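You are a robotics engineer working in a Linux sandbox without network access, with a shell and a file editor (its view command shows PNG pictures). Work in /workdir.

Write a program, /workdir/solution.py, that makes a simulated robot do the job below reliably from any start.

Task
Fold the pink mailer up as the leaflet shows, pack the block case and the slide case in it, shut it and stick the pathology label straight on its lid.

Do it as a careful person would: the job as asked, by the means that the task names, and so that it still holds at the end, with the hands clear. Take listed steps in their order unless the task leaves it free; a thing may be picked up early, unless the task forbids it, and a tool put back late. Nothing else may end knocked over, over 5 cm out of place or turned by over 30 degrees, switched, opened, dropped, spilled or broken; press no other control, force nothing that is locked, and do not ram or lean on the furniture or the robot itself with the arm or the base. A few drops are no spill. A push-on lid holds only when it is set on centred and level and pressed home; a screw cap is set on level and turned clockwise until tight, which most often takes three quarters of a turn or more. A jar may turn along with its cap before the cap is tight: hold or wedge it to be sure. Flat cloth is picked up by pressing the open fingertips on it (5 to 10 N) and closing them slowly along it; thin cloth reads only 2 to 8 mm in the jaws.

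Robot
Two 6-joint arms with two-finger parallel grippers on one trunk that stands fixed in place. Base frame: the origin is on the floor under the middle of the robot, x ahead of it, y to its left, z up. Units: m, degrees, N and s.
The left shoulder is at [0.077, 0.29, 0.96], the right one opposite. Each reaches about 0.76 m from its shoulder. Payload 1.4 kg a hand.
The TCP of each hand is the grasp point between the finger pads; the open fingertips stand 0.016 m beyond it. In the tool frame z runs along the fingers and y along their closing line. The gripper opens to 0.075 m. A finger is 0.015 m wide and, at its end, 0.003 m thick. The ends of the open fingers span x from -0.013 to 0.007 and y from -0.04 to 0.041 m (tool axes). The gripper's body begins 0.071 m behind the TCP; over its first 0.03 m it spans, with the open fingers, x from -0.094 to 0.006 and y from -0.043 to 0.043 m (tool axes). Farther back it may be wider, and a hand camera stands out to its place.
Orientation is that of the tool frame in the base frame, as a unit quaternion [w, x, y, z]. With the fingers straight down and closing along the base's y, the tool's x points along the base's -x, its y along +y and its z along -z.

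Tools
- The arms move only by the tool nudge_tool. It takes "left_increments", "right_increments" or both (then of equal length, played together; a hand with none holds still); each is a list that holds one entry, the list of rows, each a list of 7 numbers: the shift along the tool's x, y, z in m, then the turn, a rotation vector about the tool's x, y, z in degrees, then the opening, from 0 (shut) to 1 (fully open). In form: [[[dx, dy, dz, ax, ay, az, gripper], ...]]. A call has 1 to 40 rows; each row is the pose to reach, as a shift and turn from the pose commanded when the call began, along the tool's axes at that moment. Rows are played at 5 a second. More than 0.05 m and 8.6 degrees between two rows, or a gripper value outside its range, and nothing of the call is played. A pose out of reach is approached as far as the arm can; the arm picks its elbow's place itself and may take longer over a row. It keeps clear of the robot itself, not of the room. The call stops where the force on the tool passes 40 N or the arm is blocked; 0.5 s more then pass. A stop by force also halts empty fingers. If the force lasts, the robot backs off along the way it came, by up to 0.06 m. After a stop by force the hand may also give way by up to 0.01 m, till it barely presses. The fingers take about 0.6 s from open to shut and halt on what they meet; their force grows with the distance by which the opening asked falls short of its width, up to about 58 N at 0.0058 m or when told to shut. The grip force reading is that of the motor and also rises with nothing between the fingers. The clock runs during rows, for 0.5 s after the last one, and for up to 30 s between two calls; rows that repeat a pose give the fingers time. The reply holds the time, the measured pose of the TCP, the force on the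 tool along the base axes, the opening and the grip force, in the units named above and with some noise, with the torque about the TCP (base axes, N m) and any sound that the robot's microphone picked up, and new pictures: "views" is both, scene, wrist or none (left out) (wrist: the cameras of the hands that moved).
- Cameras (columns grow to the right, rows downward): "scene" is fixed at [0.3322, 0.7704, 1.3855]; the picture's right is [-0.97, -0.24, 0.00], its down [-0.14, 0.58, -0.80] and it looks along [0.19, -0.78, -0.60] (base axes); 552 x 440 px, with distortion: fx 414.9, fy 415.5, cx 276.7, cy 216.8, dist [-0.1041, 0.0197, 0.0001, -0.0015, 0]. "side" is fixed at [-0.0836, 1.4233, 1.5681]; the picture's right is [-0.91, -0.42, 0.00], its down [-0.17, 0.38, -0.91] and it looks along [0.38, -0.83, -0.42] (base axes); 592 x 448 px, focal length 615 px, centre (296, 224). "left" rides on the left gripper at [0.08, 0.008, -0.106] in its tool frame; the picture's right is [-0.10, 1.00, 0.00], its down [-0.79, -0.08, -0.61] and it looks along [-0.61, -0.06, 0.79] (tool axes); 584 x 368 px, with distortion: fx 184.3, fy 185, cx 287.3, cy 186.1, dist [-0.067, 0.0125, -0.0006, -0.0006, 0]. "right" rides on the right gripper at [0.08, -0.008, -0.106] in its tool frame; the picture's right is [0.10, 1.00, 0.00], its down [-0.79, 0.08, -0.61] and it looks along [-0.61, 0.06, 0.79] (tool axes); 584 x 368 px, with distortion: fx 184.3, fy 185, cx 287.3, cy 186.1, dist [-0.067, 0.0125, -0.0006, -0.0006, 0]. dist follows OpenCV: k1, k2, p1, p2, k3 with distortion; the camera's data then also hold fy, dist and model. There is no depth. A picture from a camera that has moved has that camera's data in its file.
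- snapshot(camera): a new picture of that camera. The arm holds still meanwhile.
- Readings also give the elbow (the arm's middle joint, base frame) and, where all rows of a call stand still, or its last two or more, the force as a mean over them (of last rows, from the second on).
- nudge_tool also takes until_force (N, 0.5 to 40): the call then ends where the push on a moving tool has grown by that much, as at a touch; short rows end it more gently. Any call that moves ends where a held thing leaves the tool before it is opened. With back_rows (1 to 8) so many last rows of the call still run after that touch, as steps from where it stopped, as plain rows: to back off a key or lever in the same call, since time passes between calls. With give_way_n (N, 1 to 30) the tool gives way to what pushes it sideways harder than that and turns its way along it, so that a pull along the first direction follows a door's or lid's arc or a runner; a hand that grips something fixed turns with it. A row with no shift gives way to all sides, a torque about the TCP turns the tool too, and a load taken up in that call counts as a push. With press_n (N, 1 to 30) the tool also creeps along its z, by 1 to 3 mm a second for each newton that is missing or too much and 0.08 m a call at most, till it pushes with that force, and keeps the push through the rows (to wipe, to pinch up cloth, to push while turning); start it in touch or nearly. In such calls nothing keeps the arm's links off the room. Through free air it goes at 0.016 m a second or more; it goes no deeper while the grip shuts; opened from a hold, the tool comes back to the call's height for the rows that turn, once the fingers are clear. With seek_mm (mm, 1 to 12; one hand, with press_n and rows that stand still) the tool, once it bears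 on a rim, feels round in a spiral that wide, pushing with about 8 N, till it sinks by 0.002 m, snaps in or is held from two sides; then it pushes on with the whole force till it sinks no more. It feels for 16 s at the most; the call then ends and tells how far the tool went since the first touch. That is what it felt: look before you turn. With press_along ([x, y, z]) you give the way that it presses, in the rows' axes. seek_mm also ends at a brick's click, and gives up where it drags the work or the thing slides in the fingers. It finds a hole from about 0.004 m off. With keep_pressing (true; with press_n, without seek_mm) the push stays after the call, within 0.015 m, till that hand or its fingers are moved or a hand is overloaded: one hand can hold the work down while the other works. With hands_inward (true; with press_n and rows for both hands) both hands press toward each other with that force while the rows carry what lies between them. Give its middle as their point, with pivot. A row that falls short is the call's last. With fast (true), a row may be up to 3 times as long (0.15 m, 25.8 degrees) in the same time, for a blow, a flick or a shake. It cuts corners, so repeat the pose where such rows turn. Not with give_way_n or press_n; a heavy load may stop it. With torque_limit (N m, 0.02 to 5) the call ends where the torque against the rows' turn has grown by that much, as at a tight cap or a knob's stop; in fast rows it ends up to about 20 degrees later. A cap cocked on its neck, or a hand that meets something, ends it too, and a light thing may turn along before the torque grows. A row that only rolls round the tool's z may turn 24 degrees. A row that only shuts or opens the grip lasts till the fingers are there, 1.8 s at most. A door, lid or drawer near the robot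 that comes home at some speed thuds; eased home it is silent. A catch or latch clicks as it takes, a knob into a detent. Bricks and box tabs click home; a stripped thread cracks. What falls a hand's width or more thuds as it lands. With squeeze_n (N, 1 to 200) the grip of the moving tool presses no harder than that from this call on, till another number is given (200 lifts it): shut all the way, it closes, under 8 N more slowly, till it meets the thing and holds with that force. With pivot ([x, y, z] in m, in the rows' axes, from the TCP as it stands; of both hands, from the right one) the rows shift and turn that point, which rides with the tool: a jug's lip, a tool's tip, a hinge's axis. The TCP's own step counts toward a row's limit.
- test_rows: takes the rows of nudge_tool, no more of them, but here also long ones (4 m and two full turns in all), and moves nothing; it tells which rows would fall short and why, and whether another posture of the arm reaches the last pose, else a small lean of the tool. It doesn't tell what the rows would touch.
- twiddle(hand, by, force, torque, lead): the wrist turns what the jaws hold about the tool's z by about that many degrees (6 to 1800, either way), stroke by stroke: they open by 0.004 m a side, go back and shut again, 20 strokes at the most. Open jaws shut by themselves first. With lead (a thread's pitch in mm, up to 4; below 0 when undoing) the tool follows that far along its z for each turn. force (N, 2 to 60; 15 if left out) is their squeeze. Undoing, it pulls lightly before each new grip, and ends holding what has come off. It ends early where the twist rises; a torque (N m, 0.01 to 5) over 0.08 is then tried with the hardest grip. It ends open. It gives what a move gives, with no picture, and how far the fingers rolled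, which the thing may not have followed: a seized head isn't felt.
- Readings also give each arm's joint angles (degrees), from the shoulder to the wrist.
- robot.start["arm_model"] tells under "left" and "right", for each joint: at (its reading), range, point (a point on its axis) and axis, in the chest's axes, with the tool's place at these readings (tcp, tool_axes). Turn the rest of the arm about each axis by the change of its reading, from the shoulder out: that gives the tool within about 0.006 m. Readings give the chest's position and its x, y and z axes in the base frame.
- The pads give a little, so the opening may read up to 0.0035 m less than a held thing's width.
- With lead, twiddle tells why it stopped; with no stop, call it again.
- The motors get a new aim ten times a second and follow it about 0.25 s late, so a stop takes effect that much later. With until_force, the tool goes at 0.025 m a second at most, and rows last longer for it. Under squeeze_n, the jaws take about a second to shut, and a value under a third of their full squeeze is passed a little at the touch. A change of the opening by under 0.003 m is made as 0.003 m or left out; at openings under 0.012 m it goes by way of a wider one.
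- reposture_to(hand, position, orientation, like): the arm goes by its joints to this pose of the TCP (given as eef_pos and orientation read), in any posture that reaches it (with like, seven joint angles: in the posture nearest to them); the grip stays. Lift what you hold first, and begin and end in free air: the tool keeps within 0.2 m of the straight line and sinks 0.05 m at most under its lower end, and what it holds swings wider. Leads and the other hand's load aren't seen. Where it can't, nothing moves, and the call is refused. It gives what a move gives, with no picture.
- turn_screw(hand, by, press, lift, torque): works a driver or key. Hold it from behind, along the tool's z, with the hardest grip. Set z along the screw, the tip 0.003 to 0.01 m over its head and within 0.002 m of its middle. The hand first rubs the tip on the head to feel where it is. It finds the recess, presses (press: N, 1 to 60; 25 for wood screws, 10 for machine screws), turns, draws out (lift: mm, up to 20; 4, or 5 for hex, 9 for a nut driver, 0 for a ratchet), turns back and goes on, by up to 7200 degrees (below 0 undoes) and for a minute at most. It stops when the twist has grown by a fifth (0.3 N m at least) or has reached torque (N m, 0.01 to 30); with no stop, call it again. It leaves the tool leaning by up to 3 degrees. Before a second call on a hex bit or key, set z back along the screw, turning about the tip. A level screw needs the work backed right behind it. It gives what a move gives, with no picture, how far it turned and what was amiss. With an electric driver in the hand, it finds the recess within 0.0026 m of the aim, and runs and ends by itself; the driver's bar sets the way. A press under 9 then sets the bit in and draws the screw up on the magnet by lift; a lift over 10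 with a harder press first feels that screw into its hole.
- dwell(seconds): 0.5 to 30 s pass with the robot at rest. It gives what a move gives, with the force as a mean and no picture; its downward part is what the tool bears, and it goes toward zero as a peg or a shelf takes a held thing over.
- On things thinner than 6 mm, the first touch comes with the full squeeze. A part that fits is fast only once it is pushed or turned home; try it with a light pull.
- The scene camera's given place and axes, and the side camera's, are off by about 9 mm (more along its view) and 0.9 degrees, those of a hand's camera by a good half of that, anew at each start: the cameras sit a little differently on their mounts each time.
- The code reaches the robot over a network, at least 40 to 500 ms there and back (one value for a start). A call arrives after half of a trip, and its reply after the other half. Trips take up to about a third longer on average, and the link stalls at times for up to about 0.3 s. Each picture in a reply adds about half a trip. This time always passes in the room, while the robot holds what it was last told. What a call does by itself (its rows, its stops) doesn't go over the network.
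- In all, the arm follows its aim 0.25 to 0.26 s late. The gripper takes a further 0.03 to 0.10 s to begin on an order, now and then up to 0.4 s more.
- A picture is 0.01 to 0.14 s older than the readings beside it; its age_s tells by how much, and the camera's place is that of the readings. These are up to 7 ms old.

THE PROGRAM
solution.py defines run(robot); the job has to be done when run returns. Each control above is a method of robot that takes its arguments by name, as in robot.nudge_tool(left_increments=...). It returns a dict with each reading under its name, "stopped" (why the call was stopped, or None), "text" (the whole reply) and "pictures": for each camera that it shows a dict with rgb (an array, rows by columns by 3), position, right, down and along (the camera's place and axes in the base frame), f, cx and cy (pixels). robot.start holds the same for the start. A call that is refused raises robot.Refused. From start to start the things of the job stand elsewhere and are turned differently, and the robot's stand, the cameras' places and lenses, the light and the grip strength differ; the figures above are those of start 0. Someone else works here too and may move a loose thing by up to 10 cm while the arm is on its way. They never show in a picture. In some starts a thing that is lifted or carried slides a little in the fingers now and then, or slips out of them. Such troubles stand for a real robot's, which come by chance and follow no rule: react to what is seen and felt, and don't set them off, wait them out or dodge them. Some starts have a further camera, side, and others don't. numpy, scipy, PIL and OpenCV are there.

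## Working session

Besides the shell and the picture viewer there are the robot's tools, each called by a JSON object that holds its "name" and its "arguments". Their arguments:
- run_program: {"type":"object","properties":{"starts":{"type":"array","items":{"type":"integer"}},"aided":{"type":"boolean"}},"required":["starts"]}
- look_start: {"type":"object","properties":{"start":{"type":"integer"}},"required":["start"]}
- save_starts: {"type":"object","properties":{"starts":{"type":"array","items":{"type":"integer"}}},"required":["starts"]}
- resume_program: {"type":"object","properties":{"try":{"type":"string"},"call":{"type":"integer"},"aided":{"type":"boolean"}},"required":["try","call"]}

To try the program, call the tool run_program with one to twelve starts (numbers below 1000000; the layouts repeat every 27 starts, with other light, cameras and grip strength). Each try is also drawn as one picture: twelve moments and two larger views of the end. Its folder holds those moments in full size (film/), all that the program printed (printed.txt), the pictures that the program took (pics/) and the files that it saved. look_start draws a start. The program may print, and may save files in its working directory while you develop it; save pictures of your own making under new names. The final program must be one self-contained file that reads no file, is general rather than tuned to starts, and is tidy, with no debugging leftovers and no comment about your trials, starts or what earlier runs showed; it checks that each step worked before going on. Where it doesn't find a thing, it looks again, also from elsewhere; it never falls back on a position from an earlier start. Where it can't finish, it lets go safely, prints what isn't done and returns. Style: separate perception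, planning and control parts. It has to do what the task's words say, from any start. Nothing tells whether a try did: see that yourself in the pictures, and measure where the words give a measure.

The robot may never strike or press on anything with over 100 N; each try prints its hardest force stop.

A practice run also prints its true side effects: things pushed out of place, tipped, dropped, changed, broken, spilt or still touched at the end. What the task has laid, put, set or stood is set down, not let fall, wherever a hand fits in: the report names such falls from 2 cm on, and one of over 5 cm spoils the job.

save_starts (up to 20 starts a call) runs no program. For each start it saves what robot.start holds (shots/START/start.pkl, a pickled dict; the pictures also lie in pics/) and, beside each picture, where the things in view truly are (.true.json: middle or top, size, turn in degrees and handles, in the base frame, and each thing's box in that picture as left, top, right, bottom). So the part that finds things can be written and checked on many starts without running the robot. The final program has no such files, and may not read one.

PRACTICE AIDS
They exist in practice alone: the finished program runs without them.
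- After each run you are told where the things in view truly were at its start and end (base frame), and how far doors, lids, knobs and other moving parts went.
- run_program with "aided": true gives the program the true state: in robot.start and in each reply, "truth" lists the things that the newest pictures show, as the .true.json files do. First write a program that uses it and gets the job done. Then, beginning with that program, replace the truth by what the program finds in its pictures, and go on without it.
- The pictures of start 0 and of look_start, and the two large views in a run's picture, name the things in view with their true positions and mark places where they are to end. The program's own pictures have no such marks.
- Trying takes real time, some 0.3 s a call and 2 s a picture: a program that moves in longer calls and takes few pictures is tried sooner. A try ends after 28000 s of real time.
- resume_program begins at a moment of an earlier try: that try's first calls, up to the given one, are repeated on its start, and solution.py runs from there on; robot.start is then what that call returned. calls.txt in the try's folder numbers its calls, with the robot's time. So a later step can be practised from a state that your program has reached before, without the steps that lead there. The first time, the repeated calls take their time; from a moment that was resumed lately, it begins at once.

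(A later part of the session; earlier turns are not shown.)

```bash
cd /workdir && cat src/g_job.py
```

```text
# ----------------------------------------------------------------------------------------------
# The job
# ----------------------------------------------------------------------------------------------


class Job(Skills):
    def __init__(self, robot):
        super().__init__(robot)
        self.done = set()

    def is_placed(self, shift=16, swing=5):
        place, target = place_of(self.mailer), working_place(self.table, self.mailer)
        room, best = working_room(self.table, self.mailer, [place, target])
        return np.linalg.norm((place - target)[:2]) < shift and abs(wrap(place[2] - SQUARE)) < swing and room >= min(0, best - 6)

    def slide(self, force=4.0):
        """Drag the blank toward its working place under the shut fingers of both hands."""
        for hand, arm in self.arms.items():
            if arm.force.any():
                self.let_up(hand)
        start = self.mailer.place
        stop = next_stop(self.table, self.mailer, working_place(self.table, self.mailer))
        end, rows = self.planner.stroke(self.table, self.mailer, stop)
        self.make_way('left', rows[0]['left'])
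        for hand, tool in rows[0].items():
            self.travel(hand, shifted(tool, 25 * Z), 0.0)
        if not self.glance() or max(apart(start, self.mailer.place)) > 12:
            return self.look('left')
        self.arms.move(**{hand: [Way(tool, step=7), Way(force=-force * Z, rows=2)] for hand, tool in rows[0].items()})
        for hand in HANDS:
            self.eyes.note_touch(hand)
        self.arms.move(**{hand: [Way(after[hand], force=force * (0.6 * unit((after[hand] - before[hand])[:3, 3]) - Z), rows=1)
                                 for before, after in zip(rows, rows[1:])] for hand in HANDS})
        self.arms.move(**{hand: [Way(arm.tool, force=-force * Z, rows=1), Way(force=NO_FORCE, rows=2),
                                 Way(shifted(arm.tool, 45 * Z))] for hand, arm in self.arms.items()})
        self.mailer = Mailer(end, self.mailer.angles)
        if not self.glance():
            self.look('left')

    def start_ear(self, hand, wall):
        """Bend a flat ear up from the table, far enough for a finger to get behind it later."""
        sign, name, (flip, angle) = SIDES[hand], f'{hand} {wall} ear', (1, 60) if wall == 'back' else (-1, 44)
        swings = [Swing(self.mailer, name, (128.3 * sign, 76 * flip), aim(back, -sign * tilt), LIFT_GAP, (-25 * sign, 40 * flip))
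                  for back, tilt in LIFT_LEANS]
        swing = self.hold_floor(OTHER[hand], 28, {swing: swing.catching(6, angle) for swing in swings})
        self.rise(hand, self.catch(hand, swing, 6, angle), 22)
        self.look(hand, {name: 18})

    def start_front(self, hand='left'):
        """Get a finger under the front wall where its bent ear leaves a gap, and bend the wall up."""
        sign = SIDES[hand]
        swing = Swing(self.mailer, 'front', (103 * sign, -111.5), aim(15, 0, 90 * sign), 70.0, (60 * sign, 22))
        self.hold_floor(OTHER[hand], 28, {swing: swing.catching(6, 62, f'{hand} front ear')})
        self.rise(hand, self.catch(hand, swing, 5.5, 62), 30)
        self.look(hand, {'front': 25})

    def push_front(self, angle, seconds, hand='left'):
        sign = SIDES[hand]
        swings = [Swing(self.mailer, 'front', (60 * sign, -114.5), aim(back, -10 * sign, 90 * sign)) for back in (15, 5)]
        self.push_over(hand, swings, partial(self.hold_floor, OTHER[hand], 28), 15, angle, seconds)

    def front_ear_scene(self, hand, wall, angle, lean, spin, gap=0.0, slant=0):
        sign, name = SIDES[hand], f'{hand} front ear'
        mailer = self.mailer.folded({'front': wall, name: angle})
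        way = self.pinch_way(mailer, name, ((109 + slant / 3) * sign, slant / 5 - 99),
                             aim(lean, 0, sign * (spin - 90)) @ turn(Y, -slant))
        return Scene(way._replace(gap=gap), mailer, (name, 'front'))

    def straighten_ear(self, hand):
        """Pinch a bent front ear and bend it back, or it would jam on the side wall's blank."""
        wall, ear = self.mailer.angles['front'], self.mailer.angles[f'{hand} front ear']
        scene = partial(self.front_ear_scene, hand)
        lean, flip = self.hold_floor(OTHER[hand], 28, {
            (lean, flip): [scene(wall, ear, lean, ear + flip, 36), scene(88, -26, 2, flip - 26)]
            for lean, flip in product(np.clip(90 - wall, 0, (30, 22)), (180, 0))})
        around = scene(wall, ear, lean, ear + flip, 36).way
        self.travel(hand, backed_off(around.tool, 35), around.gap, then=[
            around, scene(90 - lean, ear, lean, ear + flip, 10).way._replace(rows=4), Way(gap=0.0, rows=1), Way(rows=1)])
        bent = scene(88, -26, 2, flip - 26).way
        self.arms.move(**{hand: [scene(88, ear / 2, 2, ear / 2 + flip).way._replace(force=self.turned(3 * Y)),
                                 bent._replace(force=self.turned(2 * Y))]})
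        self.rise(hand, [Way(shifted(bent.tool, self.turned(-15 * Y)), 45.0, NO_FORCE, rows=3)], 40)
        self.look(hand, {'front': max(wall, 48), f'{hand} front ear': -3})

    def set_front_ear(self, hand):
        """Pinch an ear of the standing front wall and turn it in, far enough for it to stay square."""
        start = self.mailer.angles[f'{hand} front ear']

        def scene(slant, angle, spin=None, gap=0.0):
            return self.front_ear_scene(hand, 86 - slant / 3, angle, 4 + slant / 3, spin or angle, gap, slant)

        slant, spin = self.hold_floor(OTHER[hand], 16, {
            (slant, spin): [scene(slant, 162), scene(slant, start, spin, 36), scene(slant, 90), scene(slant, 130)]
            for slant, spin in product((0, 10, 20), np.maximum(start, (30, 45)))}, enough=8)
        around = scene(slant, start, spin, 38).way
        self.travel(hand, backed_off(around.tool, 35), around.gap, then=[
            around, *(scene(slant, start + share * (spin - start), spin, 17 * (1 - share)).way._replace(rows=2)
                      for share in (0, 0.5, 1)), Way(rows=1)])
        self.arms.move(**{hand: [scene(slant, angle).way for angle in np.linspace(spin, 162, 10)[1:]]})
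        self.arms.wait(5)
        ways = [scene(slant, angle).way for angle in np.linspace(162, 92, 6)[1:]]
        self.rise(hand, [*ways, Way(gap=22.0, rows=1), Way(rows=1)], 35)
        self.look(hand, {f'{hand} front ear': 94})

    def set_back_ear(self, hand):
        """Fold an ear of the lying back wall over, far enough for it to stay square."""
        sign = SIDES[hand]
        swings = [Swing(self.mailer, f'{hand} back ear', (128.3 * sign, 80), aim(back, -sign * inward, sign * spin))
                  for back, inward, spin in ((15, 15, 0), (15, 25, 0), (30, 25, 45), (35, 30, 90))]
        self.push_over(hand, swings, partial(self.hold_floor, OTHER[hand], 20), 13, 166, 3)

    def raise_back(self, hand='left'):
        """Pinch a back ear and turn the back wall up by it, as far as the wrist allows.

        Returns whether the wall stands; the hand then keeps hold of it."""
        sign, name = SIDES[hand], f'{hand} back ear'
        start, ear = self.mailer.angles['back'], self.mailer.angles[name]

        def scene(wall, lean, gap=0.0):
            swung = np.interp(wall, (start, start + 30), (ear, 76)) if start > 15 else ear
            mailer = self.mailer.folded({'back': wall, name: swung})
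            rotation = turn(X, wall) @ aim(lean - start, sign * (swung - 90))
            force = -np.interp(wall, (0, 50, 85), (3, 7, 11)) * Z
            way = self.pinch_way(mailer, name, (113 * sign, 91), rotation, NO_FORCE if gap else force)
            return Scene(way._replace(gap=gap), mailer, (name,))

        if not self.arms[OTHER[hand]].force.any() or start < 15:
            works = {None: [scene(86, start - 30)]}
            if self.mailer.angles[f'{OTHER[hand]} outer'] > 14:
                self.hold_wall(OTHER[hand], works)
            else:
                self.hold_down(OTHER[hand], [(-102 * sign, 10)], 24, works, (15, 25))
        lean, end = self.planner.choose(
            [(lean, min(86, start + 64 - lean)) for lean in (-14, -8, -3, 2, 8, 14, 20)],
            lambda lean, end: self.planner.trial(hand, (scene(start, lean, 30), scene(end, lean))), enough=11)
        around, arm = scene(start, lean, 30).way, self.arms[hand]
        if arm.gap == 30:
            self.arms.move(**{hand: [around]})
        else:
            self.travel(hand, shifted(around.tool, self.turned((0, -30, 35))), around.gap, then=[around])
        self.arms.settle(hand)
        self.arms.move(**{hand: [Way(gap=0.0, rows=1), Way(rows=1)]})
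        self.arms.move(**{hand: [scene(wall, lean).way for wall in np.linspace(start, end, 9)]})
        if end < 86:
            self.arms.wait(3)
            self.arms.move(**{hand: [*(scene(wall, lean).way for wall in np.linspace(end, rest_angle(end), 4)),
                                     Way(force=NO_FORCE, rows=1), Way(gap=30.0, rows=1), Way(rows=1)]})
        self.mailer = scene(end if end >= 86 else rest_angle(end), lean).mailer
        return end >= 86

    def start_side(self, hand):
        """Bend a side wall up from the table while the other hand holds the box."""
        sign, holder = SIDES[hand], apply(inverse(self.mailer.place) @ self.arms[OTHER[hand]].goal, TIP)
        swings = [(Swing(self.mailer, f'{hand} outer', (215 * sign, -10), aim(back, -sign * tilt), LIFT_GAP, holder[:2]),)
                  for back, tilt in LIFT_LEANS]
        swing, = self.planner.choose(swings, lambda swing: self.planner.trial(hand, swing.catching(5, 54, f'{hand} inner')))
        self.rise(hand, self.catch(hand, swing, 4.5, 54))
        self.look(hand, {swing.name: 18, f'{hand} top': 3})

    def roll_over(self, hand):
        """Raise a side wall and roll its inner half down over the ears, between the two fingers.

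        Returns whether it went all the way."""
        sign, arm = SIDES[hand], self.arms[hand]
        outer, top, inner = (f'{hand} {part}' for part in ('outer', 'top', 'inner'))
        start, bent = self.mailer.angles[outer], self.mailer.angles[top] + self.mailer.angles[inner]

        def scene(wall, over, lean, load=1.0):
            mailer = self.mailer.folded({outer: wall, top: over / 2, inner: over / 2})
            frames, early, straddling = mailer.frames(), wall + over < 75, over > 64
            tilt = np.interp(over, (45, 65, 85, 105, 125), (15, 25, 20, 10, 0))
            gap = np.interp(over, (65, 85, 105, 125, 145, 162, 178), (64, 60, 53, 43, 31, 20, 10))
            gap = gap if straddling else np.interp(wall + over, (45, 125), (10, 62))
            rotation = aim(lean * np.interp(wall, (30, 80), (0.3, 1)), -sign * (tilt + 0.8 * (90 - wall) * straddling))
            point = apply(frames[inner], (sign * (215 if early else 198), -6, -1.25))
            tool = reaching(self.turned(rotation), point, np.array([7, sign * (gap / 2 + 1.25), -1 if early else 16]))
            push = frames[outer][:3, 2] * (wall - start) / 50 if straddling and wall < 90 else frames[inner][:3, 2]
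            force = load * crease_moment(top) / (48 if straddling or wall >= 90 else 115) * push
            return Scene(Way(tool, gap, force, 8), mailer, (outer, top, inner, f'{hand} front ear', f'{hand} back ear'))

        path = [(start, bent)] + [(wall, max(bent, over)) for wall, over in ((32, 16), (45, 22), (62, 28), (78, 36), (90, 45))
                                  if wall > min(start + 5, 89)]
        rolling = [(90, over) for over in (65, 85, 105, 125, 145, 162, 178) if over > bent]

        def behind(lean, back):
            way, mailer, touched = scene(start, bent, lean)
            tool = backed_off(shifted(way.tool, self.turned((sign * (14 if bent <= 64 else 6), 0, 0))), back)
            return Scene(Way(tool, way.gap, NO_FORCE, 10), mailer, touched)

        lean, = self.planner.choose([(30,), (26,), (36,), (20,), (42,)], lambda lean: self.planner.trial(
            hand, [*(scene(*point, lean) for point in (path + rolling)[::-1]), behind(lean, 35)]), enough=8)
        self.travel(hand, *behind(lean, 35).way[:2], then=[behind(lean, 0).way, scene(start, bent, lean, 0.3).way])
        for part in (path[1:], rolling[:-4], rolling[-4:-2], rolling[-2:]):
            self.arms.move(**{hand: [Way(), *(scene(*point, lean).way for point in part)]})
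            if arm.tool[2, 3] - arm.goal[2, 3] > 20:
                return False
        return True

    def lock_side(self, hand, clicks):
        """Squeeze a rolled wall lightly and slide the pads down it, until its tab clicks into the slot."""
        arm, gap = self.arms[hand], 7.6
        top = arm.tool
        down = unit(top[:3, 2] - Z)
        for wanted in (15, 15, 19, 12, 19):
            if self.arms.clicks > clicks or arm.width < 4:
                break
            self.arms.move(**{hand: [Way(arm.tool, force=NO_FORCE, rows=2), Way(gap=14.0, rows=1), Way(top, step=8),
                                     Way(gap=gap, rows=1), Way(rows=2)]})
            grip = arm.grip
            for depth in (3, 8, 13, 19) if 6 < grip < 23 else ():
                if self.arms.clicks > clicks or top[2, 3] - arm.tool[2, 3] > 14 or np.linalg.norm(arm.felt) > 31:
                    break
                self.arms.move(**{hand: [Way(shifted(top, depth * down), force=1.3 * grip * down, rows=3)]})
            gap += np.clip((grip - wanted) / 10, -1.5, 1.5)

    def close_side(self, hand):
        """Make a side wall while the other hand holds the box. The hand then keeps hold of the wall."""
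        creases, clicks = [f'{hand} {part}' for part in ('outer', 'top', 'inner')], self.arms.clicks
        for _ in range(7):
            if self.mailer.point(creases[2], 215 * SIDES[hand], 0)[2] - self.mailer.place[2, 3] < 18 and self.mailer.angles[creases[0]] < 45:
                self.start_side(hand)
                continue
            if self.roll_over(hand):
                self.lock_side(hand, clicks)
            if self.arms.clicks > clicks:
                self.arms.move(**{hand: [Way(self.arms[hand].tool, 0.0, -16 * Z, rows=3)]})
                break
            self.let_go(hand, STROKE)
            self.look(hand, dict(zip(creases, (50, 50, 20))))
            if min(self.mailer.angles[name] for name in creases) > 80:
                break
        else:
            raise Failure(f'the {hand} side wall does not lock')
        self.done.add(f'{hand} side')
        self.mailer = self.mailer.folded({**dict(zip(creases, (90, 86, 94))), 'front': 89, 'back': 88,
                                          f'{hand} front ear': 90, f'{hand} back ear': 90})

    def close_right(self):
        """Hold the back wall up with the left hand while the right side is rolled over its ear."""
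        if not any(self.raise_back() for _ in range(3)):
            raise Failure('the back wall does not come up')
        self.let_go('right', self.arms['right'].gap + 26 * (self.mailer.angles['right outer'] > 14))
        self.look('right', {'back': 86})
        if self.mailer.angles['back'] < 75:
< truncated lines 245-326 >
...):
        """Pinch the tuck flap from the side and fold it, though not so far that it loses its spring."""
        sign, start = SIDES[hand], self.mailer.angles['tuck']

        def scene(angle, slant, end, rest=start, gap=0.0):
            strain = np.clip((angle - rest) / (end - rest), 0, 1)
            mailer = self.mailer.folded({'tuck': angle, 'lid': self.mailer.angles['lid'] - 9 * strain})
            frame = mailer.frames()['tuck']
            along = -sign * cos(slant) * X - sin(slant) * Y
            edge = sign * sin(slant) * X - cos(slant) * Y
            tool = reaching(np.column_stack([edge, np.cross(along, edge), along]), (54 * sign, 240, HALF_CARD), PAD)
            return Scene(Way(frame @ tool, gap, self.turned(3.3 * strain * Y), 8), mailer, ('tuck',))

        slant, end = self.hold_wall(OTHER[hand], {
            (slant, end): [scene(end, slant, end), scene(start, slant, end, gap=30)]
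            for end, slant in product((88, 80, 72), (12, 22))})
        around = scene(start, slant, end, gap=30).way
        self.travel(hand, backed_off(around.tool, 45), around.gap, then=[around])
        self.arms.settle(hand)
        self.arms.move(**{hand: [Way(gap=0.0, rows=1), Way(rows=1)]})
        self.arms.move(**{hand: [scene(angle, slant, end).way for angle in np.linspace(start, end, 8)[1:]]})
        self.arms.wait(3)
        rest = rest_angle(end) + 4
        ways = [scene(angle, slant, end, rest).way for angle in np.linspace(end, rest, 4)[1:]]
        self.arms.move(hold=0, **{hand: [*ways, Way(gap=24.0, rows=1), Way(rows=1), Way(backed_off(ways[-1].tool, 45))]})
        self.look(hand, {'tuck': rest})

    def set_wing(self, hand):
        sign = SIDES[hand]
        if self.arms[hand].force.any():
            self.let_go(hand, 26, 45 * Z)
        swings = [Swing(self.mailer, f'{hand} wing', (126.5 * sign, 168), turn(Z, sign * heading) @ aim(pitch, 0, spin * sign), sway=8)
                  for heading, pitch, spin in product((50, 40), (60, 50, 70), (90, 0))]
        self.push_over(hand, swings, partial(self.hold_wall, OTHER[hand]), 16, 164, 4)

    def shut_lid(self, hand='left'):
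        """Straddle the tuck flap's crease, one fingertip on the flap and one on the lid, lead the flap
        in behind the front wall and press the lid home."""
        sign, arm, on_tuck, on_lid = SIDES[hand], self.arms[hand], 36.0, 30.0
        lid, tuck = self.mailer.angles['lid'], self.mailer.angles['tuck']
        tucked_in = lid > 59 and tuck > 88

        def contacts(lid_angle, tuck_angle):
            mailer = self.mailer.folded({'lid': lid_angle, 'tuck': tuck_angle})
            frames = Mailer(pose(), mailer.angles).frames()
            return (mailer, apply(frames['tuck'], (-22 * sign, 214 + on_tuck, 0)), frames['tuck'][:3, 2],
                    apply(frames['lid'], (-22 * sign, 214 - on_lid, 0)), frames['lid'][:3, 2])

        def scene(mailer, point, side, pitch, gap, force, inward):
            rotation = turn(X, pitch) @ aim(0, -sign * inward, 90 * sign)
            tool = reaching(rotation, point, (4, side * np.sign(rotation[1, 1]) * gap / 2, 16))
            return Scene(Way(self.mailer.place @ tool, gap, self.turned(force), 7), mailer, ('tuck', 'lid', 'front'))

        def leading(lid_angle, tuck_angle, load, inward):
            mailer, front, into_tuck, rear, into_lid = contacts(lid_angle, tuck_angle)
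            pitch, gap = np.degrees(np.arctan2(*(rear - front)[:0:-1])), np.linalg.norm(rear - front)
            push, moment = load * crease_moment('tuck') / on_tuck, 0.8 * crease_moment('lid') * ramp(lid_angle - lid, 0, 11)
            bear = max(0, moment - push * (on_tuck + 99.5 * cos(tuck_angle))) / (99.5 - on_lid)
            if pitch < 0:
                pitch, gap, bear = 0, np.interp(pitch, (-20, 0), (62, gap)), 0
            return scene(mailer, front, -1, pitch, gap, push * into_tuck + bear * into_lid, inward)

        def pressing(lid_angle, pitch, gap, force, inward):
            mailer, _, _, rear, into_lid = contacts(lid_angle, 95)
            return scene(mailer, rear, 1, pitch, gap, force * unit(into_lid - 2 * Z), inward)

        def first(inward, away=NO_FORCE):
            way, mailer, touched = pressing(lid, 5, 60, 0, inward) if tucked_in else leading(lid, tuck, 0, inward)
            return Scene(way._replace(tool=shifted(way.tool, self.turned(away))), mailer, touched)

        self.withdraw()
        inward = self.back_up(OTHER[hand], {
            inward: [first(inward, (0, -10, 22)), leading(61, 117, 0.5, inward), first(inward), pressing(90, 10, 62, 8, inward)]
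            for inward in (25, 35, 15, 45)})
        self.travel(hand, *first(inward, (0, -10, 22)).way[:2], then=[first(inward).way])
        presses = [(73, 5, 60, 4), (82, 8, 62, 5), (90, 10, 62, 8), (90, 10, 62, 15)]
        if not tucked_in:
            folding = [[(4, (tuck + 85) / 2, 0.6), (14, 88, 1)], [(24, 92, 1), (30, 102, 1)], [(34, 116, 0.9)]]
            path = [[(np.clip(lid, low, 42), *rest) for low, *rest in part] for part in folding]
            path += [[(45, 117, 0.6)], [(54, 117, 0.5)], [(61, 117, 0.5)]]
            self.follow(hand, [[leading(*point, inward).way for point in part] for part in path])
            presses = [(64, 16, 37, 3.5), (66, 4, 42, 4), *presses]
        for point in presses:
            self.arms.move(**{hand: [pressing(*point, inward).way]})
            if apply(arm.tool, TIP)[2] < self.mailer.place[2, 3] + RIM - 18:
                raise Failure('the finger has slipped off the lid')
        self.arms.wait(8)
        self.let_go(OTHER[hand], 0, self.turned((-40 * sign, 20, 40)))
        self.let_up(hand)
        self.rise(hand, [], 40)
        self.look(hand, {'lid': 91, 'tuck': 89})

    def take_label(self, hand='right'):
        """Pinch the label's overhanging end and peel it off the feeder."""
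        hold = reaching(aim(60, 0, 90), (0, 13 - SIZES['label'][1] / 2, 0))
        label = self.hover('label', lambda place: shifted(backed_off(hold, 45), 20 * Z), 30.0)
        self.planner.obstacles.pop('label', None)
        around = label @ shifted(hold, (0, -2, -4))
        self.arms.move(**{hand: [Way(backed_off(around, 35), step=10), Way(around, step=8)]})
        self.arms.settle(hand)
        self.arms.move(**{hand: [Way(label @ hold, rows=2)]})
        self.arms.jaws(hand, 0.0, 3)
        self.arms.move(**{hand: [Way(label @ shifted(hold, (0, -back, up)), step=6)
                                 for back, up in ((2, 12), (12, 30), (35, 55), (50, 80))]})
        if fit_thing(self.eyes.take(hand), 'label', label).support < CLEARLY + 0.1:
            self.done.add('label taken')

    def on_lid(self, rotation, y, z=0, with_point=TIP):
        """The pose that brings a point of the tool over the middle line of the label's place."""
        return self.mailer.place @ reaching(rotation, np.r_[PLACES['label'], RIM] + (0, y, z), with_point)

    def presser(self, hand, beside):
        """A way to hold the fingers that press on the label."""
        def trial(rotation):
            yield self.planner.room(Stance(self.arms[hand], self.on_lid(rotation, 12), 0.0, -6 * Z), self.mailer, beside, ('lid',))

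        return self.planner.choose([(aim(back, inward, -spin),) for back, inward, spin in
                                    product((0, -12, 12), (35, 45, 25), (0, 45, 90))], trial)[0]

    def lay_label(self, hand='right'):
        """Set the label's far end on the lid, roll the rest down, and let go while the other hand presses it."""
        other, pitch, free, half = OTHER[hand], 55, 74, SIZES['label'][1] / 2
        droop = 90 - pitch + 6

        def held(slope, gap=0.0):
            reach, rotation = free * np.interp(slope, (0, droop), (0.985, 1)), aim(pitch, 0, 90)
            return self.on_lid(rotation, half - reach * cos(slope), reach * sin(slope), TIP - np.sign(rotation[2, 1]) * gap / 2 * Y)

        self.travel(hand, shifted(held(droop), 55 * Z), 0.0)
        if not self.glance():
            self.look(other)
        self.arms.move(**{hand: [Way(shifted(held(droop), 55 * Z), step=8), Way(shifted(held(droop), 22 * Z), step=8)]})
        self.arms.settle(hand)
        hanging = shifted(self.on_lid(turn(X, -droop), half, 0, half * Y), self.arms[hand].tool[:3, 3] - held(droop)[:3, 3])
        seen = self.find_label(other, hanging, 8)
        wanted, found = (flat_pose(*apply(place, half * Y)[:2], yaw_of(place), 0) for place in (hanging, seen))
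        correction = wanted @ inverse(found)
        rotation = self.presser(other, Stance(self.arms[hand], held(3)))
        self.arms.move(**{hand: [Way(shifted(correction @ held(droop), 10 * Z), step=6)]})
        self.arms.settle(hand)
        self.done.add('label laid')
        self.arms.move(**{hand: [Way(correction @ held(slope), step=4) for slope in (droop, droop - 8, 25, 18, 12, 7, 3)]})
        self.travel(other, self.on_lid(rotation, 22, 25), 0.0, then=[Way(self.on_lid(rotation, 22), step=7), Way(force=-6 * Z, rows=2)])
        self.arms.move(**{hand: [Way(correction @ held(3, 12), 12.0, rows=3)] + [
            Way(shifted(correction @ held(3, 12), self.turned(shift)), step=step)
            for shift, step in (((0, -20, 0), 4), ((0, -40, 20), 6), ((90, -40, 40), 20))]})
        self.let_up(other)

    def press_label(self, hand='left'):
        """Dab the label down from end to end, and see how it lies."""
        self.park(OTHER[hand])
        rotation = self.presser(hand, None)
        self.approach(hand, self.on_lid(rotation, 34, 30), 0.0)
        for y in (34, 17, 0, -17, -34):
            self.arms.move(**{hand: [Way(self.on_lid(rotation, y, 16)), Way(self.on_lid(rotation, y), step=6), Way(force=-6 * Z, rows=2),
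                                     Way(rows=2), Way(force=NO_FORCE, rows=1), Way(self.on_lid(rotation, y, 22))]})
        self.look(hand)
        wanted = self.on_lid(np.eye(3), 0, 0, np.zeros(3))
        offset, slant = apart(self.find_label(hand, wanted, 1), wanted)
        self.done.add('label pressed')
        if offset > 15 or slant > 7:
            print(f'The label lies {offset:.0f} mm and {slant:.0f} degrees off its place.')

    def find_label(self, hand, place, tilt):
        """The label's pose near an expected one."""
        for _ in self.visit(hand, [viewpoint(facing(hand, *view), place[:3, 3], 240) for view in
                                   ((0, 30, 90), (-10, 40, 90), (0, 45, 45), (10, 20, 90))]):
            seen = fit_thing(self.eyes.take(hand), 'label', place, tilt)
            if seen.support > CLEARLY:
                return seen.place
        raise Failure('the label is not where it should be')

    def steps(self):
        """The steps that are still needed, in order: what each does, how, and the creases that it moves."""
        angles, done = self.mailer.angles, self.done
        if 'right side' not in done:
            if angles['back'] < 10 and not self.is_placed():
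                yield 'sliding the blank into place', self.slide, []
            if len(self.eyes.series) < 2:
                yield 'studying the blank', self.study, []
            for name in SIZES:
                if name not in self.things:
                    yield f'finding the {name}', partial(self.spot, name), []
            if angles['front'] < 70:
                if angles['front'] < 16:
                    if angles['left front ear'] < 9:
                        yield 'bending a front ear up', partial(self.start_ear, 'left', 'front'), ['left front ear']
                    yield 'bending the front wall up', self.start_front, ['front']
                for hand in HANDS:
                    if angles[f'{hand} front ear'] > 6:
                        if angles['front'] < 36:
                            yield 'raising the front wall', partial(self.push_front, 92, 1), ['front']
                        yield f'straightening the {hand} front ear', partial(self.straighten_ear, hand), ['front', f'{hand} front ear']
                yield 'folding the front wall', partial(self.push_front, 150, 6), ['front']
            for hand in HANDS:
                front, back = f'{hand} front ear', f'{hand} back ear'
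                if angles[front] < 78:
                    yield f'folding the {front}', partial(self.set_front_ear, hand), [front]
                if angles[back] < 10:
                    yield f'bending the {back} up', partial(self.start_ear, hand, 'back'), [back]
                if angles[back] < 72:
                    yield f'folding the {back}', partial(self.set_back_ear, hand), [back]
            yield 'making the back and right walls', self.close_right, ['back', 'right outer', 'right top', 'right inner']
        if 'left side' not in done:
            yield 'making the left wall', self.close_left, ['left outer', 'left top', 'left inner']
        if angles['lid'] < 40 and not self.is_placed(45, 10):
            yield 'sliding the box into place', self.shift_box, []
        for name in CASES:
            if name not in done:
                yield f'packing the {name}', partial(self.pack, name), []
        if angles['lid'] < 84:
            if angles['tuck'] < 30:
                yield 'folding the tuck flap', self.start_tuck, ['tuck']
            for hand in SIDES:
                if angles[f'{hand} wing'] < 84:
                    yield f'folding the {hand} wing', partial(self.set_wing, hand), [f'{hand} wing']
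            yield 'shutting the lid', self.shut_lid, ['lid', 'tuck']
        for result, name, action in (('label taken', 'peeling the label off', self.take_label),
                                     ('label laid', 'laying the label on the lid', self.lay_label),
                                     ('label pressed', 'pressing the label down', self.press_label)):
            if result not in done:
                yield name, action, []

    def attempt(self, action, creases):
        """Do a step; if it goes wrong, let go and see how things stand."""
        try:
            for hand, arm in self.arms.items():
                if arm.adrift and not arm.force.any():
                    self.park(hand)
            action()
            self.planner.caution = 0
        except Failure:
            self.planner.caution += 7
            self.withdraw()
            self.look('left', {name: self.mailer.angles[name] for name in creases})

    def work(self):
        self.survey()
        tries = Counter()
        while step := next(self.steps(), None):
            name, action, creases = step
            tries[name] += 1
            if tries[name] > (14 if action == self.slide else 5):
                raise Failure(f'{name} did not work')
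            self.attempt(action, creases)


def run(robot):
    job = Job(robot)
    try:
        job.work()
    except (Failure, robot.Refused) as failure:
        left = [name for name, _, _ in job.steps()] if job.table else ['everything']
        print(f'Stopped: {failure}. Not done: {", ".join(left)}.')
    job.withdraw()
```

```bash
cd /workdir && sed -n 243,328p src/g_job.py
```

```text
        self.look('right', {'back': 86})
        if self.mailer.angles['back'] < 75:
            raise Failure('the back wall has slipped')
        self.close_side('right')
        self.let_go('left', 18, self.turned((-10, -25, 50)))
        self.look('left')

    def close_left(self):
        if not self.arms['right'].force.any():
            self.hold_wall('right', {None: []})
        self.close_side('left')
        for hand in HANDS:
            self.let_go(hand, 24, -80 * self.arms[hand].goal[:3, 2])
        self.look('left', {'left outer': 90, 'right outer': 90})

    def shift_box(self, hand='left'):
        """Slide the box by its front wall to where both hands reach all around it."""
        arm, target = self.arms[hand], flat_pose(*working_place(self.table, self.mailer), self.mailer.place[2, 3])
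        self.hold_wall(hand, {None: []})
        end = target @ inverse(self.mailer.place) @ arm.goal
        self.make_way(hand, end)
        self.arms.move(**{hand: [Way(force=-1 * Z, rows=2), Way(end, step=12)]})
        self.mailer = Mailer(target, self.mailer.angles)
        self.let_go(hand, 26, 45 * Z)
        self.look(hand)

    def pack(self, name, hand='right'):
        """Take a case by its long sides and set it down on the box's floor."""
        arm, width = self.arms[hand], SIZES[name][1]
        home = self.mailer.place @ pose(turn(Z, -90), (*PLACES[name], CARD))

        def grip(tilt, lean):
            return reaching(turn(Z, 90) @ aim(lean, tilt), (9, 0, 13.5), PAD)

        def best_grip(case):
            def trial(*option):
                for place, opening, rise in ((case, 16, 0), (case, 16, 50), (home, 12, 0), (home, 12, 50)):
                    tool = shifted(place @ grip(*option), rise * Z)
                    yield self.planner.room(Stance(self.arms[hand], tool, width + opening), self.mailer, None, ())

            self.planner.obstacles.pop(name, None)
            return grip(*self.planner.choose(product((0, 5, 10), (34, 30, 38)), trial, enough=8))

        self.park(OTHER[hand])
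        case = self.hover(name, lambda place: shifted(best_grip(place), 45 * Z), STROKE)
        self.arms.move(**{hand: [Way(case @ best_grip(case), width + 16, step=10)]})
        self.arms.settle(hand)
        self.arms.jaws(hand, 0.0, 3, squeeze_n=25)
        held = inverse(case) @ arm.tool
        try:
            self.arms.move(hold=0, **{hand: [Way(shifted(arm.tool, 50 * Z), step=14)]})
            self.check_hold(hand, name)
            self.travel(hand, shifted(home @ held, self.turned((0, -25, 90))), 0.0, load=apply(inverse(held), block_cloud(SIZES[name])))
            self.check_hold(hand, name)
            self.glance()
            seen = fit_thing(self.eyes.take(hand), name, arm.tool @ inverse(held))
            held = inverse(seen.place) @ arm.tool if seen.support > CLEARLY else held
            target = self.mailer.place @ pose(turn(Z, -90), (*PLACES[name], CARD)) @ held
            self.arms.move(**{hand: [Way(shifted(target, 70 * Z), step=12), Way(shifted(target, 10 * Z), step=12)]})
            self.arms.move(**{hand: [Way(target, step=5), Way(force=-2 * Z, rows=2)]})
        except Failure:
            if arm.width > width - 8:
                self.travel(hand, shifted(case @ held, 30 * Z), 0.0, then=[Way(case @ held, step=6)])
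            self.let_case_go(hand, width)
            raise
        self.let_case_go(hand, width)
        self.check_packed(hand, name)

    def check_hold(self, hand, name):
        if abs(self.arms[hand].width - SIZES[name][1]) > 7:
            raise Failure(f'the {name} is not in the hand')

    def let_case_go(self, hand, width):
        self.arms.move(hold=0, options={'squeeze_n': 200}, **{hand: [
            Way(gap=width + 12, force=NO_FORCE, rows=1), Way(rows=1),
            Way(shifted(self.arms[hand].goal, self.turned((0, -12, 85))), step=14)]})

    def check_packed(self, hand, name):
        floor = self.mailer.point('floor', *PLACES[name], CARD)
        for _ in self.visit(hand, [viewpoint(facing(hand, *view), floor, 290) for view in TOP_VIEWS]):
            if lies_in(*self.eyes.take(hand), name, self.mailer):
                return self.done.add(name)

    def start_tuck(self, hand='right'):
        """Pinch the tuck flap from the side and fold it, though not so far that it loses its spring."""
        sign, start = SIDES[hand], self.mailer.angles['tuck']
```

```bash
cd /workdir && cat src/e_plan.py; cat dev/ed.py; cat dev/all.sh; cat dev/l.sh; cat dev/m1.py dev/m0.py dev/m2.py
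```

```text
# ----------------------------------------------------------------------------------------------
# Planning
# ----------------------------------------------------------------------------------------------

UPRIGHT = np.array([[0, -1, 0], [-1, 0, 0], [0, 0, -1.0]])
PARK = {hand: pose(DOWN, (310, -340 * SIDES[hand], 930)) for hand in HANDS}
FLAT_HELD = ('floor', 'left outer', 'right outer')
SHANK = np.tile(FINGER_CLOUD[:, 2] < 2, 2)
LIFT_LEANS = ((0, 12), (0, 22), (12, 22), (20, 26))
LIFT_GAP = 42.0
CREASE_MOMENT = 1.45
NO_LOAD = np.zeros((0, 3))
SQUARE = -90
BLANK_PLACE, BOX_PLACE = (413, 45), (410, 20)
PRESS_SPOTS = [('lid', 0, 165), ('tuck', 0, 242), ('back', 0, 83), ('front', 0, -80), ('floor', 0, 0)] + [
    (f'{side} {name}', sign * x, y) for side, sign in SIDES.items()
    for name, x, y in (('inner', 184, 0), ('outer', 115, 0), ('front ear', 102, -80), ('back ear', 102, 80), ('wing', 95, 170))]

# A moment of some work: the hand's place, the mailer's shape and the panels that are touched.
Scene = namedtuple('Scene', 'way mailer touched')


def aim(back=0.0, right=0.0, spin=0.0):
    """A tool rotation in the mailer's frame: fingers down and closing along x, then spun about
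    the vertical, then pointed toward the lid and toward the right by so many degrees."""
    return turn(Y, -right) @ turn(X, back) @ turn(Z, spin) @ UPRIGHT


def facing(hand, back, inward, spin):
    """The same in the base frame, mirrored for the left hand."""
    return turn(Z, SQUARE) @ aim(back, -SIDES[hand] * inward, SIDES[hand] * spin)


def reaching(rotation, point, with_point=TIP):
    """The tool's pose that brings a point of the tool to a point in space."""
    return pose(rotation, point - rotation @ with_point)


def backed_off(tool, distance):
    return shifted(tool, -distance * tool[:3, 2])


def viewpoint(rotation, target, distance):
    """The tool's pose from which its camera has a point, so far off, well clear of the fingers."""
    return reaching(rotation, target, np.array([80 - distance * sin(14), 0, distance * cos(14) - 106]))


def finger_point(rotation, facing, gap, depth=0.0):
    """The point of the tool, so far up the fingers, that meets a flap first when moved a given way.

    With open jaws it lies on the trailing finger's pad, with shut jaws on the leading side."""
    z = TIP[2] - depth
    back, thickness = np.interp(z, FINGER_Z, FINGER_BACK), np.interp(z, FINGER_Z, FINGER_THICKNESS)
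    along, across = facing @ rotation[:, :2]
    y = -np.sign(across) * gap / 2 if gap else np.clip(20 * across, -thickness, thickness)
    return np.array([np.clip(TIP[0] + 40 * along, back, 7), y, z])


def block_cloud(size):
    """Points all over a block that stands on the origin."""
    steps = [np.linspace(-half, half, int(half / 4) + 2) for half in np.divide(size, 2)]
    return np.array(list(product(*steps))) + (0, 0, size[2] / 2)


def crease_moment(name):
    """The moment in N mm that it takes to fold a crease."""
    _, _, (x, y, _), outline = PANELS[name]
    return CREASE_MOMENT * np.ptp(outline @ (y, -x))


def rest_angle(angle):
    """Where a crease comes to rest after a short fold to an angle."""
    return 0.55 * (angle - 11)


def footprint(mailer):
    """Points along the edges of the card that lies low, in the mailer's frame."""
    points = np.vstack([apply(frame, np.pad(sheet.points[::4], ((0, 0), (0, 1))))
                        for frame, sheet, _ in mailer_faces(Mailer(pose(), mailer.angles))])
    return points[points[:, 2] < 60]


def placed(points, places):
    """Where points lie on the table for each (x, y, yaw)."""
    places = np.asarray(places, float)[..., None]
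    spots = (points[:, 0] + 1j * points[:, 1]) * np.exp(1j * np.radians(places[..., 2, :]))
    return np.stack([spots.real + places[..., 0, :], spots.imag + places[..., 1, :]], -1)


def place_of(mailer):
    return np.r_[mailer.place[:2, 3], yaw_of(mailer.place)]


def working_room(table, mailer, places):
    """For each place, the room that is left for the mailer and for the fingers that lift its flaps."""
    landings = [(0, -130 if mailer.angles['front'] < 25 else -60, 0)]
    landings += [(228 * sign, -15, 0) for side, sign in SIDES.items() if mailer.angles[f'{side} outer'] < 45]
    clear = table.clearance(placed(np.vstack([footprint(mailer), landings]), places)).min(-1) - 5
    return np.minimum(clear, table.inside(placed(np.array(landings), places)).min(-1))


def working_place(table, mailer):
    """The place nearest to the arms' middle that has room to work, or else the roomiest."""
    wished = BOX_PLACE if mailer.angles['left outer'] > 80 else BLANK_PLACE
    places = np.array(list(product(wished[0] + np.arange(0, 160, 5), wished[1] + np.arange(0, 240, 5), [SQUARE])))
    lack = np.maximum(8 - working_room(table, mailer, places), 0)
    return places[np.argmin(np.linalg.norm(places[:, :2] - wished, axis=1) + 20 * lack)]


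def next_stop(table, mailer, target):
    """The first stop on a way that slides and turns the blank to a target, clear of other things."""
    start, points, balance = place_of(mailer), footprint(mailer), np.array([[0, 45.0]])
    clear = min(12, table.clearance(placed(points, start)).min())
    inside = min(60, table.inside(placed(balance, start)).min())
    short = wrap(target[2] - start[2])
    ways = [np.array([start, (*target[:2], start[2] + short)])]
    for swing, x, y, shares in product((short, short - np.copysign(360, short)), range(340, 560, 20), range(-20, 360, 20),
                                       ((0, 1), (0.5, 0.5))):
        ways.append(np.array([start, *((x, y, start[2] + share * swing) for share in shares), (*target[:2], start[2] + swing)]))

    def lengths(way):
        return np.linalg.norm(np.diff(way, axis=0) * (1, 1, 2.5), axis=1)

    def cost(way):
        places = np.vstack([np.linspace(a, b, int(length / 20) + 2) for a, b, length in zip(way, way[1:], lengths(way))])
        lack = max(clear - table.clearance(placed(points, places)).min(), inside - table.inside(placed(balance, places)).min(), 0)
        return lengths(way).sum() + 50 * (lengths(way) > 12).sum() + 60 * lack

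    way = min(ways, key=cost)
    return next((stop for stop, length in zip(way[1:], lengths(way)) if length > 12), way[-1])


class Swing:
    """The way of a finger that folds a flap about its crease from behind."""

    def __init__(self, mailer, name, spot, rotation, gap=0.0, anchor=None, sway=0.0):
        parent, hinge, outward, _ = PANELS[name]
        frame = mailer.frames()[parent]
        self.mailer, self.name, self.gap, self.sway = mailer, name, gap, sway
        self.rotation = mailer.place[:3, :3] @ rotation
        self.outward, self.up = frame[:3, :3] @ outward, frame[:3, 2]
        self.length = (np.r_[spot, 0] - hinge) @ outward
        self.foot = apply(frame, (*spot, 0)) - self.length * self.outward
        self.moment = crease_moment(name)
        line = outward if anchor is None else np.r_[np.subtract(spot, anchor), 0]
        self.skew = frame[:3, :3] @ (line / (line @ outward) - outward)

    def tool(self, out, up, depth=0.0, facing=None):
        point = finger_point(self.rotation, -self.outward if facing is None else facing, self.gap, depth)
        return reaching(self.rotation, self.foot + out * self.outward + up * self.up, point)

    def tip(self, tool):
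        """How far out from the crease, and how high, the fingertip stands."""
        offset = apply(tool, finger_point(self.rotation, -self.outward, self.gap)) - self.foot
        return offset @ self.outward, offset @ self.up

    def bearing(self, tool):
        out, up = self.tip(tool)
        return np.degrees(np.arctan2(up, out))

    def way(self, angle, radius=None, depth=0.0, inward=0.0, load=1.0, step=7.0):
        """The finger, so far up from its tip, behind the flap: folding it and pushing toward the crease."""
        radius = radius or self.length
        along = cos(angle) * self.outward + sin(angle) * self.up
        across = cos(angle) * self.up - sin(angle) * self.outward
        tool = self.tool(radius * cos(angle) + HALF_CARD * sin(angle),
                         HALF_CARD + radius * sin(angle) + (min(load, 1) * self.sway - HALF_CARD) * cos(angle),
                         depth, None if self.gap else across)
        return Way(tool, self.gap, load * self.moment / radius * across - inward * (along + self.skew), step)

    def rolling(self, angle, depth, **options):
        """Like way, but so that nothing slides: the flap's edge rests so far up the finger
        until the flap has passed the finger's slope, and from there on the tip pushes."""
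        slope = np.degrees(np.arctan2(-self.rotation[:, 2] @ self.up, -self.rotation[:, 2] @ self.outward))
        if angle < slope:
            return self.way(angle, depth=depth, inward=2 * (1 - angle / slope), **options)
        hinge = np.cross(self.outward, self.up)
        slant = self.rotation[:, 2] @ hinge
        way = self.way(angle, self.length - depth * np.sqrt(1 - slant ** 2), **options)
        return way._replace(tool=shifted(way.tool, depth * slant * hinge))

    def scene(self, way, angle):
        return Scene(way, self.mailer.folded({self.name: angle}), (self.name,))

    def catching(self, push, angle, *touched):
        """The scenes in which the flat flap is caught by its edge and bent to an angle."""
        return [self.scene(self.way(a, inward=push), a)._replace(touched=(self.name, *touched)) for a in (angle, 0)]


class Stance:
    """A hand's pose, with what is needed to judge the room around it."""

    def __init__(self, arm, tool, gap=0.0, force=NO_FORCE, load=NO_LOAD):
        hand = arm.hand
        self.hand, self.tool, self.gap, self.force = hand, tool, gap, force
        self.joint_room = joint_room(hand, tool)
        if self.joint_room < -6:
            return
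        joints = solve(hand, tool)
        self.command = forward(hand, joints - arm.offsets + (yielding(hand, joints, force) if force.any() else 0))
        self.joint_room = min(self.joint_room + 3, joint_room(hand, self.command))
        self.cloud = apply(tool, np.vstack([hand_cloud(gap), load]))
        self.centres = arm_spheres(hand, tool)[:13]

    def room_beside(self, other):
        if min(self.joint_room, other.joint_room) < -6:
            return -50.0
        room = arms_apart({self.hand: self.command, other.hand: other.command})
        room = max(room - 36, (room - 5) / 5)
        if apart(self.tool, other.tool)[0] > 450:
            return room
        for first, second in ((self, other), (other, self)):
            tree = cKDTree(first.cloud)
            room = min(room, (tree.query(second.centres)[0] - RADII[:13]).min())
        return min(room, tree.query(self.cloud, distance_upper_bound=60)[0].min() - 8, 50)


class Planner:
    """Judges poses and finds ways through free air."""

    def __init__(self, arms):
        self.arms = arms
        self.obstacles = {}
        self.caution = 0

    def avoid(self, name, place):
        """Keep the hands off a case, or off the label and the feeder under it."""
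        half_size = np.divide(SIZES[name], 2)
        self.obstacles[name] = shifted(place, half_size[2] * Z), half_size
        if name == 'label':
            self.obstacles['feeder'] = place @ pose(position=(0, 40, -37)), np.array([50, 55, 37])

    def stance(self, hand):
        arm = self.arms[hand]
        return Stance(arm, arm.goal, arm.gap, arm.force)

    def rooms(self, stance, mailer, other, touching):
        if stance.joint_room < -6:
            return [stance.joint_room - 20]
        cloud, fingers = stance.cloud, 2 * len(FINGER_CLOUD)
        rooms = [3 * stance.joint_room, off_trunk(stance.hand, stance.command),
                 mailer.distance(stance.centres[-7:]) - 20, stance.room_beside(other or self.stance(OTHER[stance.hand]))]
        if touching is None:
            rooms += [cloud[:, 2].min() - mailer.place[2, 3], mailer.distance(cloud)]
        else:
            rooms += [cloud[fingers:, 2].min() - mailer.place[2, 3], mailer.distance(cloud[fingers:]),
                      2 * mailer.distance(cloud[:fingers][SHANK], touching) + 3]
        return rooms + [(abs(apply(inverse(place), cloud)) - half_size).max(1).min()
                        for place, half_size in self.obstacles.values()]

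    def room(self, stance, mailer, other=None, touching=None):
        """The least room around a hand, in mm. The fingers may touch the panels named."""
        return min(self.rooms(stance, mailer, other, touching))

    def trial(self, hand, scenes):
        """The room in each scene of some work, with the other hand where it is."""
        for way, mailer, touched in scenes:
            yield self.room(Stance(self.arms[hand], *way[:3]), mailer, None, touched)

    def choose(self, options, trial, enough=14):
        """The first option with room enough in all that trial yields for it, else the roomiest."""
        most, best = -np.inf, None
        for option in options:
            least = np.inf
            for room in trial(*option):
                least = min(least, room)
                if least <= most:
                    break
            else:
                most, best = least, option
            if most >= enough + self.caution:
                break
        if most < 0:
            raise Failure('there is no room for the hands')
        return best

    def stroke(self, table, mailer, stop):
        """How far toward a stop both hands can drag the blank, and their poses row by row."""
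        start, z = place_of(mailer), mailer.place[2, 3]
        spots = [np.array([x, y, CARD]) for name, x, y in PRESS_SPOTS if mailer.point(name, x, y)[2] < z + CARD]

        def moment(share, lean, *pair):
            place = flat_pose(*(start + share * (stop - start)), z)
            return place, {hand: reaching(facing(hand, 20, lean, 0), apply(place, spot))
                           for hand, spot in zip(HANDS, pair)}

        def worth(share, lean, *pair):
            tips = placed(np.array(pair), np.linspace(start, start + share * (stop - start), 5))
            if table.inside(tips).min() < 18 or (tips[:, 0, 1] - tips[:, 1, 1]).min() < 90:
                return 0
            stretch = np.linalg.norm(tips - [shoulder(hand)[:2] for hand in HANDS], axis=2).max()
            return 400 + 200 * share + min(np.linalg.norm(pair[0] - pair[1]), 300) - 0.5 * stretch - lean

        def trial(share, *option):
            for part in (0, share, share / 2):
                place, tools = moment(part, *option)
                left, right = (Stance(self.arms[hand], shifted(tool, 5 * Z)) for hand, tool in tools.items())
                yield min(self.room(one, Mailer(place, mailer.angles), other, PANELS) for one, other in ((left, right), (right, left)))

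        most = min(1, 65 / (abs(stop[2] - start[2]) + 1))
        options = [(share * most, lean, *pair) for share, lean, pair in product((1, 0.7, 0.4), (20, 38), permutations(spots, 2))]
        options = sorted((option for option in options if worth(*option)), key=lambda option: -worth(*option))
        share, *option = self.choose(options[:150], trial, enough=10)
        count = int(share * np.linalg.norm((stop - start) * (1, 1, 3)) / 9) + 3
        return moment(share, *option)[0], [moment(part, *option)[1] for part in np.linspace(0, share, count)]

    def joint_line(self, hand, start, end):
        first, last = solve(hand, start), solve(hand, end)
        count = int(max(apart(start, end)[0] / 35, abs(last - first).max() / 6.5)) + 1
        return [forward(hand, first + (last - first) * (step + 1) / count) for step in range(count)]

    def route(self, hand, goal, gap, mailer, load=NO_LOAD):
        """Ways from where the hand is to a goal, around whatever stands between."""
        arm = self.arms[hand]
        if joint_room(hand, goal) < -6:
            raise Failure(f'a place is out of the {hand} arm\'s reach')
        wide = max(gap, arm.gap, arm.width)

        def raised(tool, rise):
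            for back in (0, 30, 60, 100):
                above = shifted(tool, rise * Z + back * unit((shoulder(hand) - tool[:3, 3]) * (1, 1, 0)))
                if joint_room(hand, above) > 0:
                    return [above]
            return []

        detours = [[]] + [raised(arm.goal, first) + middle + raised(goal, second)
                          for middle in ([], [PARK[hand]])
                          for first, second in ((40, 40), (0, 90), (90, 0), (90, 90), (160, 160))]
        detours += [[backed_off(arm.goal, 60), *detour] for detour in detours[:5]
                    if joint_room(hand, backed_off(arm.goal, 60)) > 0]
        other = self.stance(OTHER[hand])

        def room_at(tool):
            return self.room(Stance(self.arms[hand], tool, wide, load=load), mailer, other)

        enough = min(14, room_at(arm.goal) - 1, room_at(goal) - 1)
        best = (-np.inf, None)
        for detour in detours:
            stops = [arm.goal, *detour, goal]
            tools = [tool for a, b in zip(stops, stops[1:]) for tool in self.joint_line(hand, a, b)]
            room = min(map(room_at, tools))
            if room > best[0]:
                best = (room, tools)
            if room >= enough:
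                break
        if best[0] < min(enough, 2):
            raise Failure(f'no free way for the {hand} hand')
        return [Way(tool, gap, NO_FORCE, rows=1) for tool in best[1]]


G='/workdir/src/g_job.py'; F='/workdir/src/f_skills.py'; P='/workdir/src/e_plan.py'; C='/workdir/src/c_ctl.py'; D='/workdir/src/d_see.py'; A='/workdir/src/a_geom.py'; H='/workdir/src/h.py'
def sub(path,old,new,cnt=1):
    s=open(path).read(); assert old in s,(path,old[:70]); open(path,'w').write(s.replace(old,new,cnt))
def between(path,a,b,new):
    s=open(path).read(); i=s.index(a); j=s.index(b,i); open(path,'w').write(s[:i]+new+s[j:])
#!/bin/bash
# fake-run layouts; prints one line each
cp /workdir/solution.py /tmp/sol_all.py
printf "%s\n" "$@" | OMP_NUM_THREADS=1 OPENBLAS_NUM_THREADS=1 SOL=/tmp/sol_all.py xargs -P2 -I{} sh -c 'timeout 400 python3 /workdir/dev/fake.py {} > /tmp/fake_{}.out 2>&1'
for s in "$@"; do f=/tmp/fake/$s/log.txt
 echo "$s: slides $(grep -c '== sliding' $f) at $(grep -A40 '== raising the front' $f | grep -m1 SEE | grep -o '\[[^]]*\]' | head -1) then $(grep SEE $f | tail -1| grep -o '\[[^]]*\]' | head -1) $(tail -1 $f | cut -c8-22) $(head -c 90 /tmp/fake_$s.out) $(grep FAILURE $f | sort | uniq -c | sort -rn | head -3 | cut -c6-90 | tr '\n' ';') $(grep -c '!!' $f)!"
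done
#!/bin/bash
# summary of a run's log: l.sh 056_start20
grep "^==\|FAIL\|SEE\|true\|CAL\|THING\|HELD\|>>\|EXIT\|Error" /workdir/runs/$1/log.txt | grep -v "${X:-@@@}" | cut -c1-${W:-230}
TWEAK={'peek':['catch','bend','push_over','straighten','set_front_ear','raise_back','roll_over','lock_side','shift_box','pack','start_tuck','shut_lid','follow','lay_label','take_label'],'cams':['scene']}

TWEAK={'peek':['catch','bend','push_over','straighten','set_front_ear','raise_back','roll_over','lock_side','shift_box','pack','start_tuck','shut_lid','follow','lay_label','take_label'],'cams':['scene'],'n':521}
RESUME='066_start20/ck_519'
```

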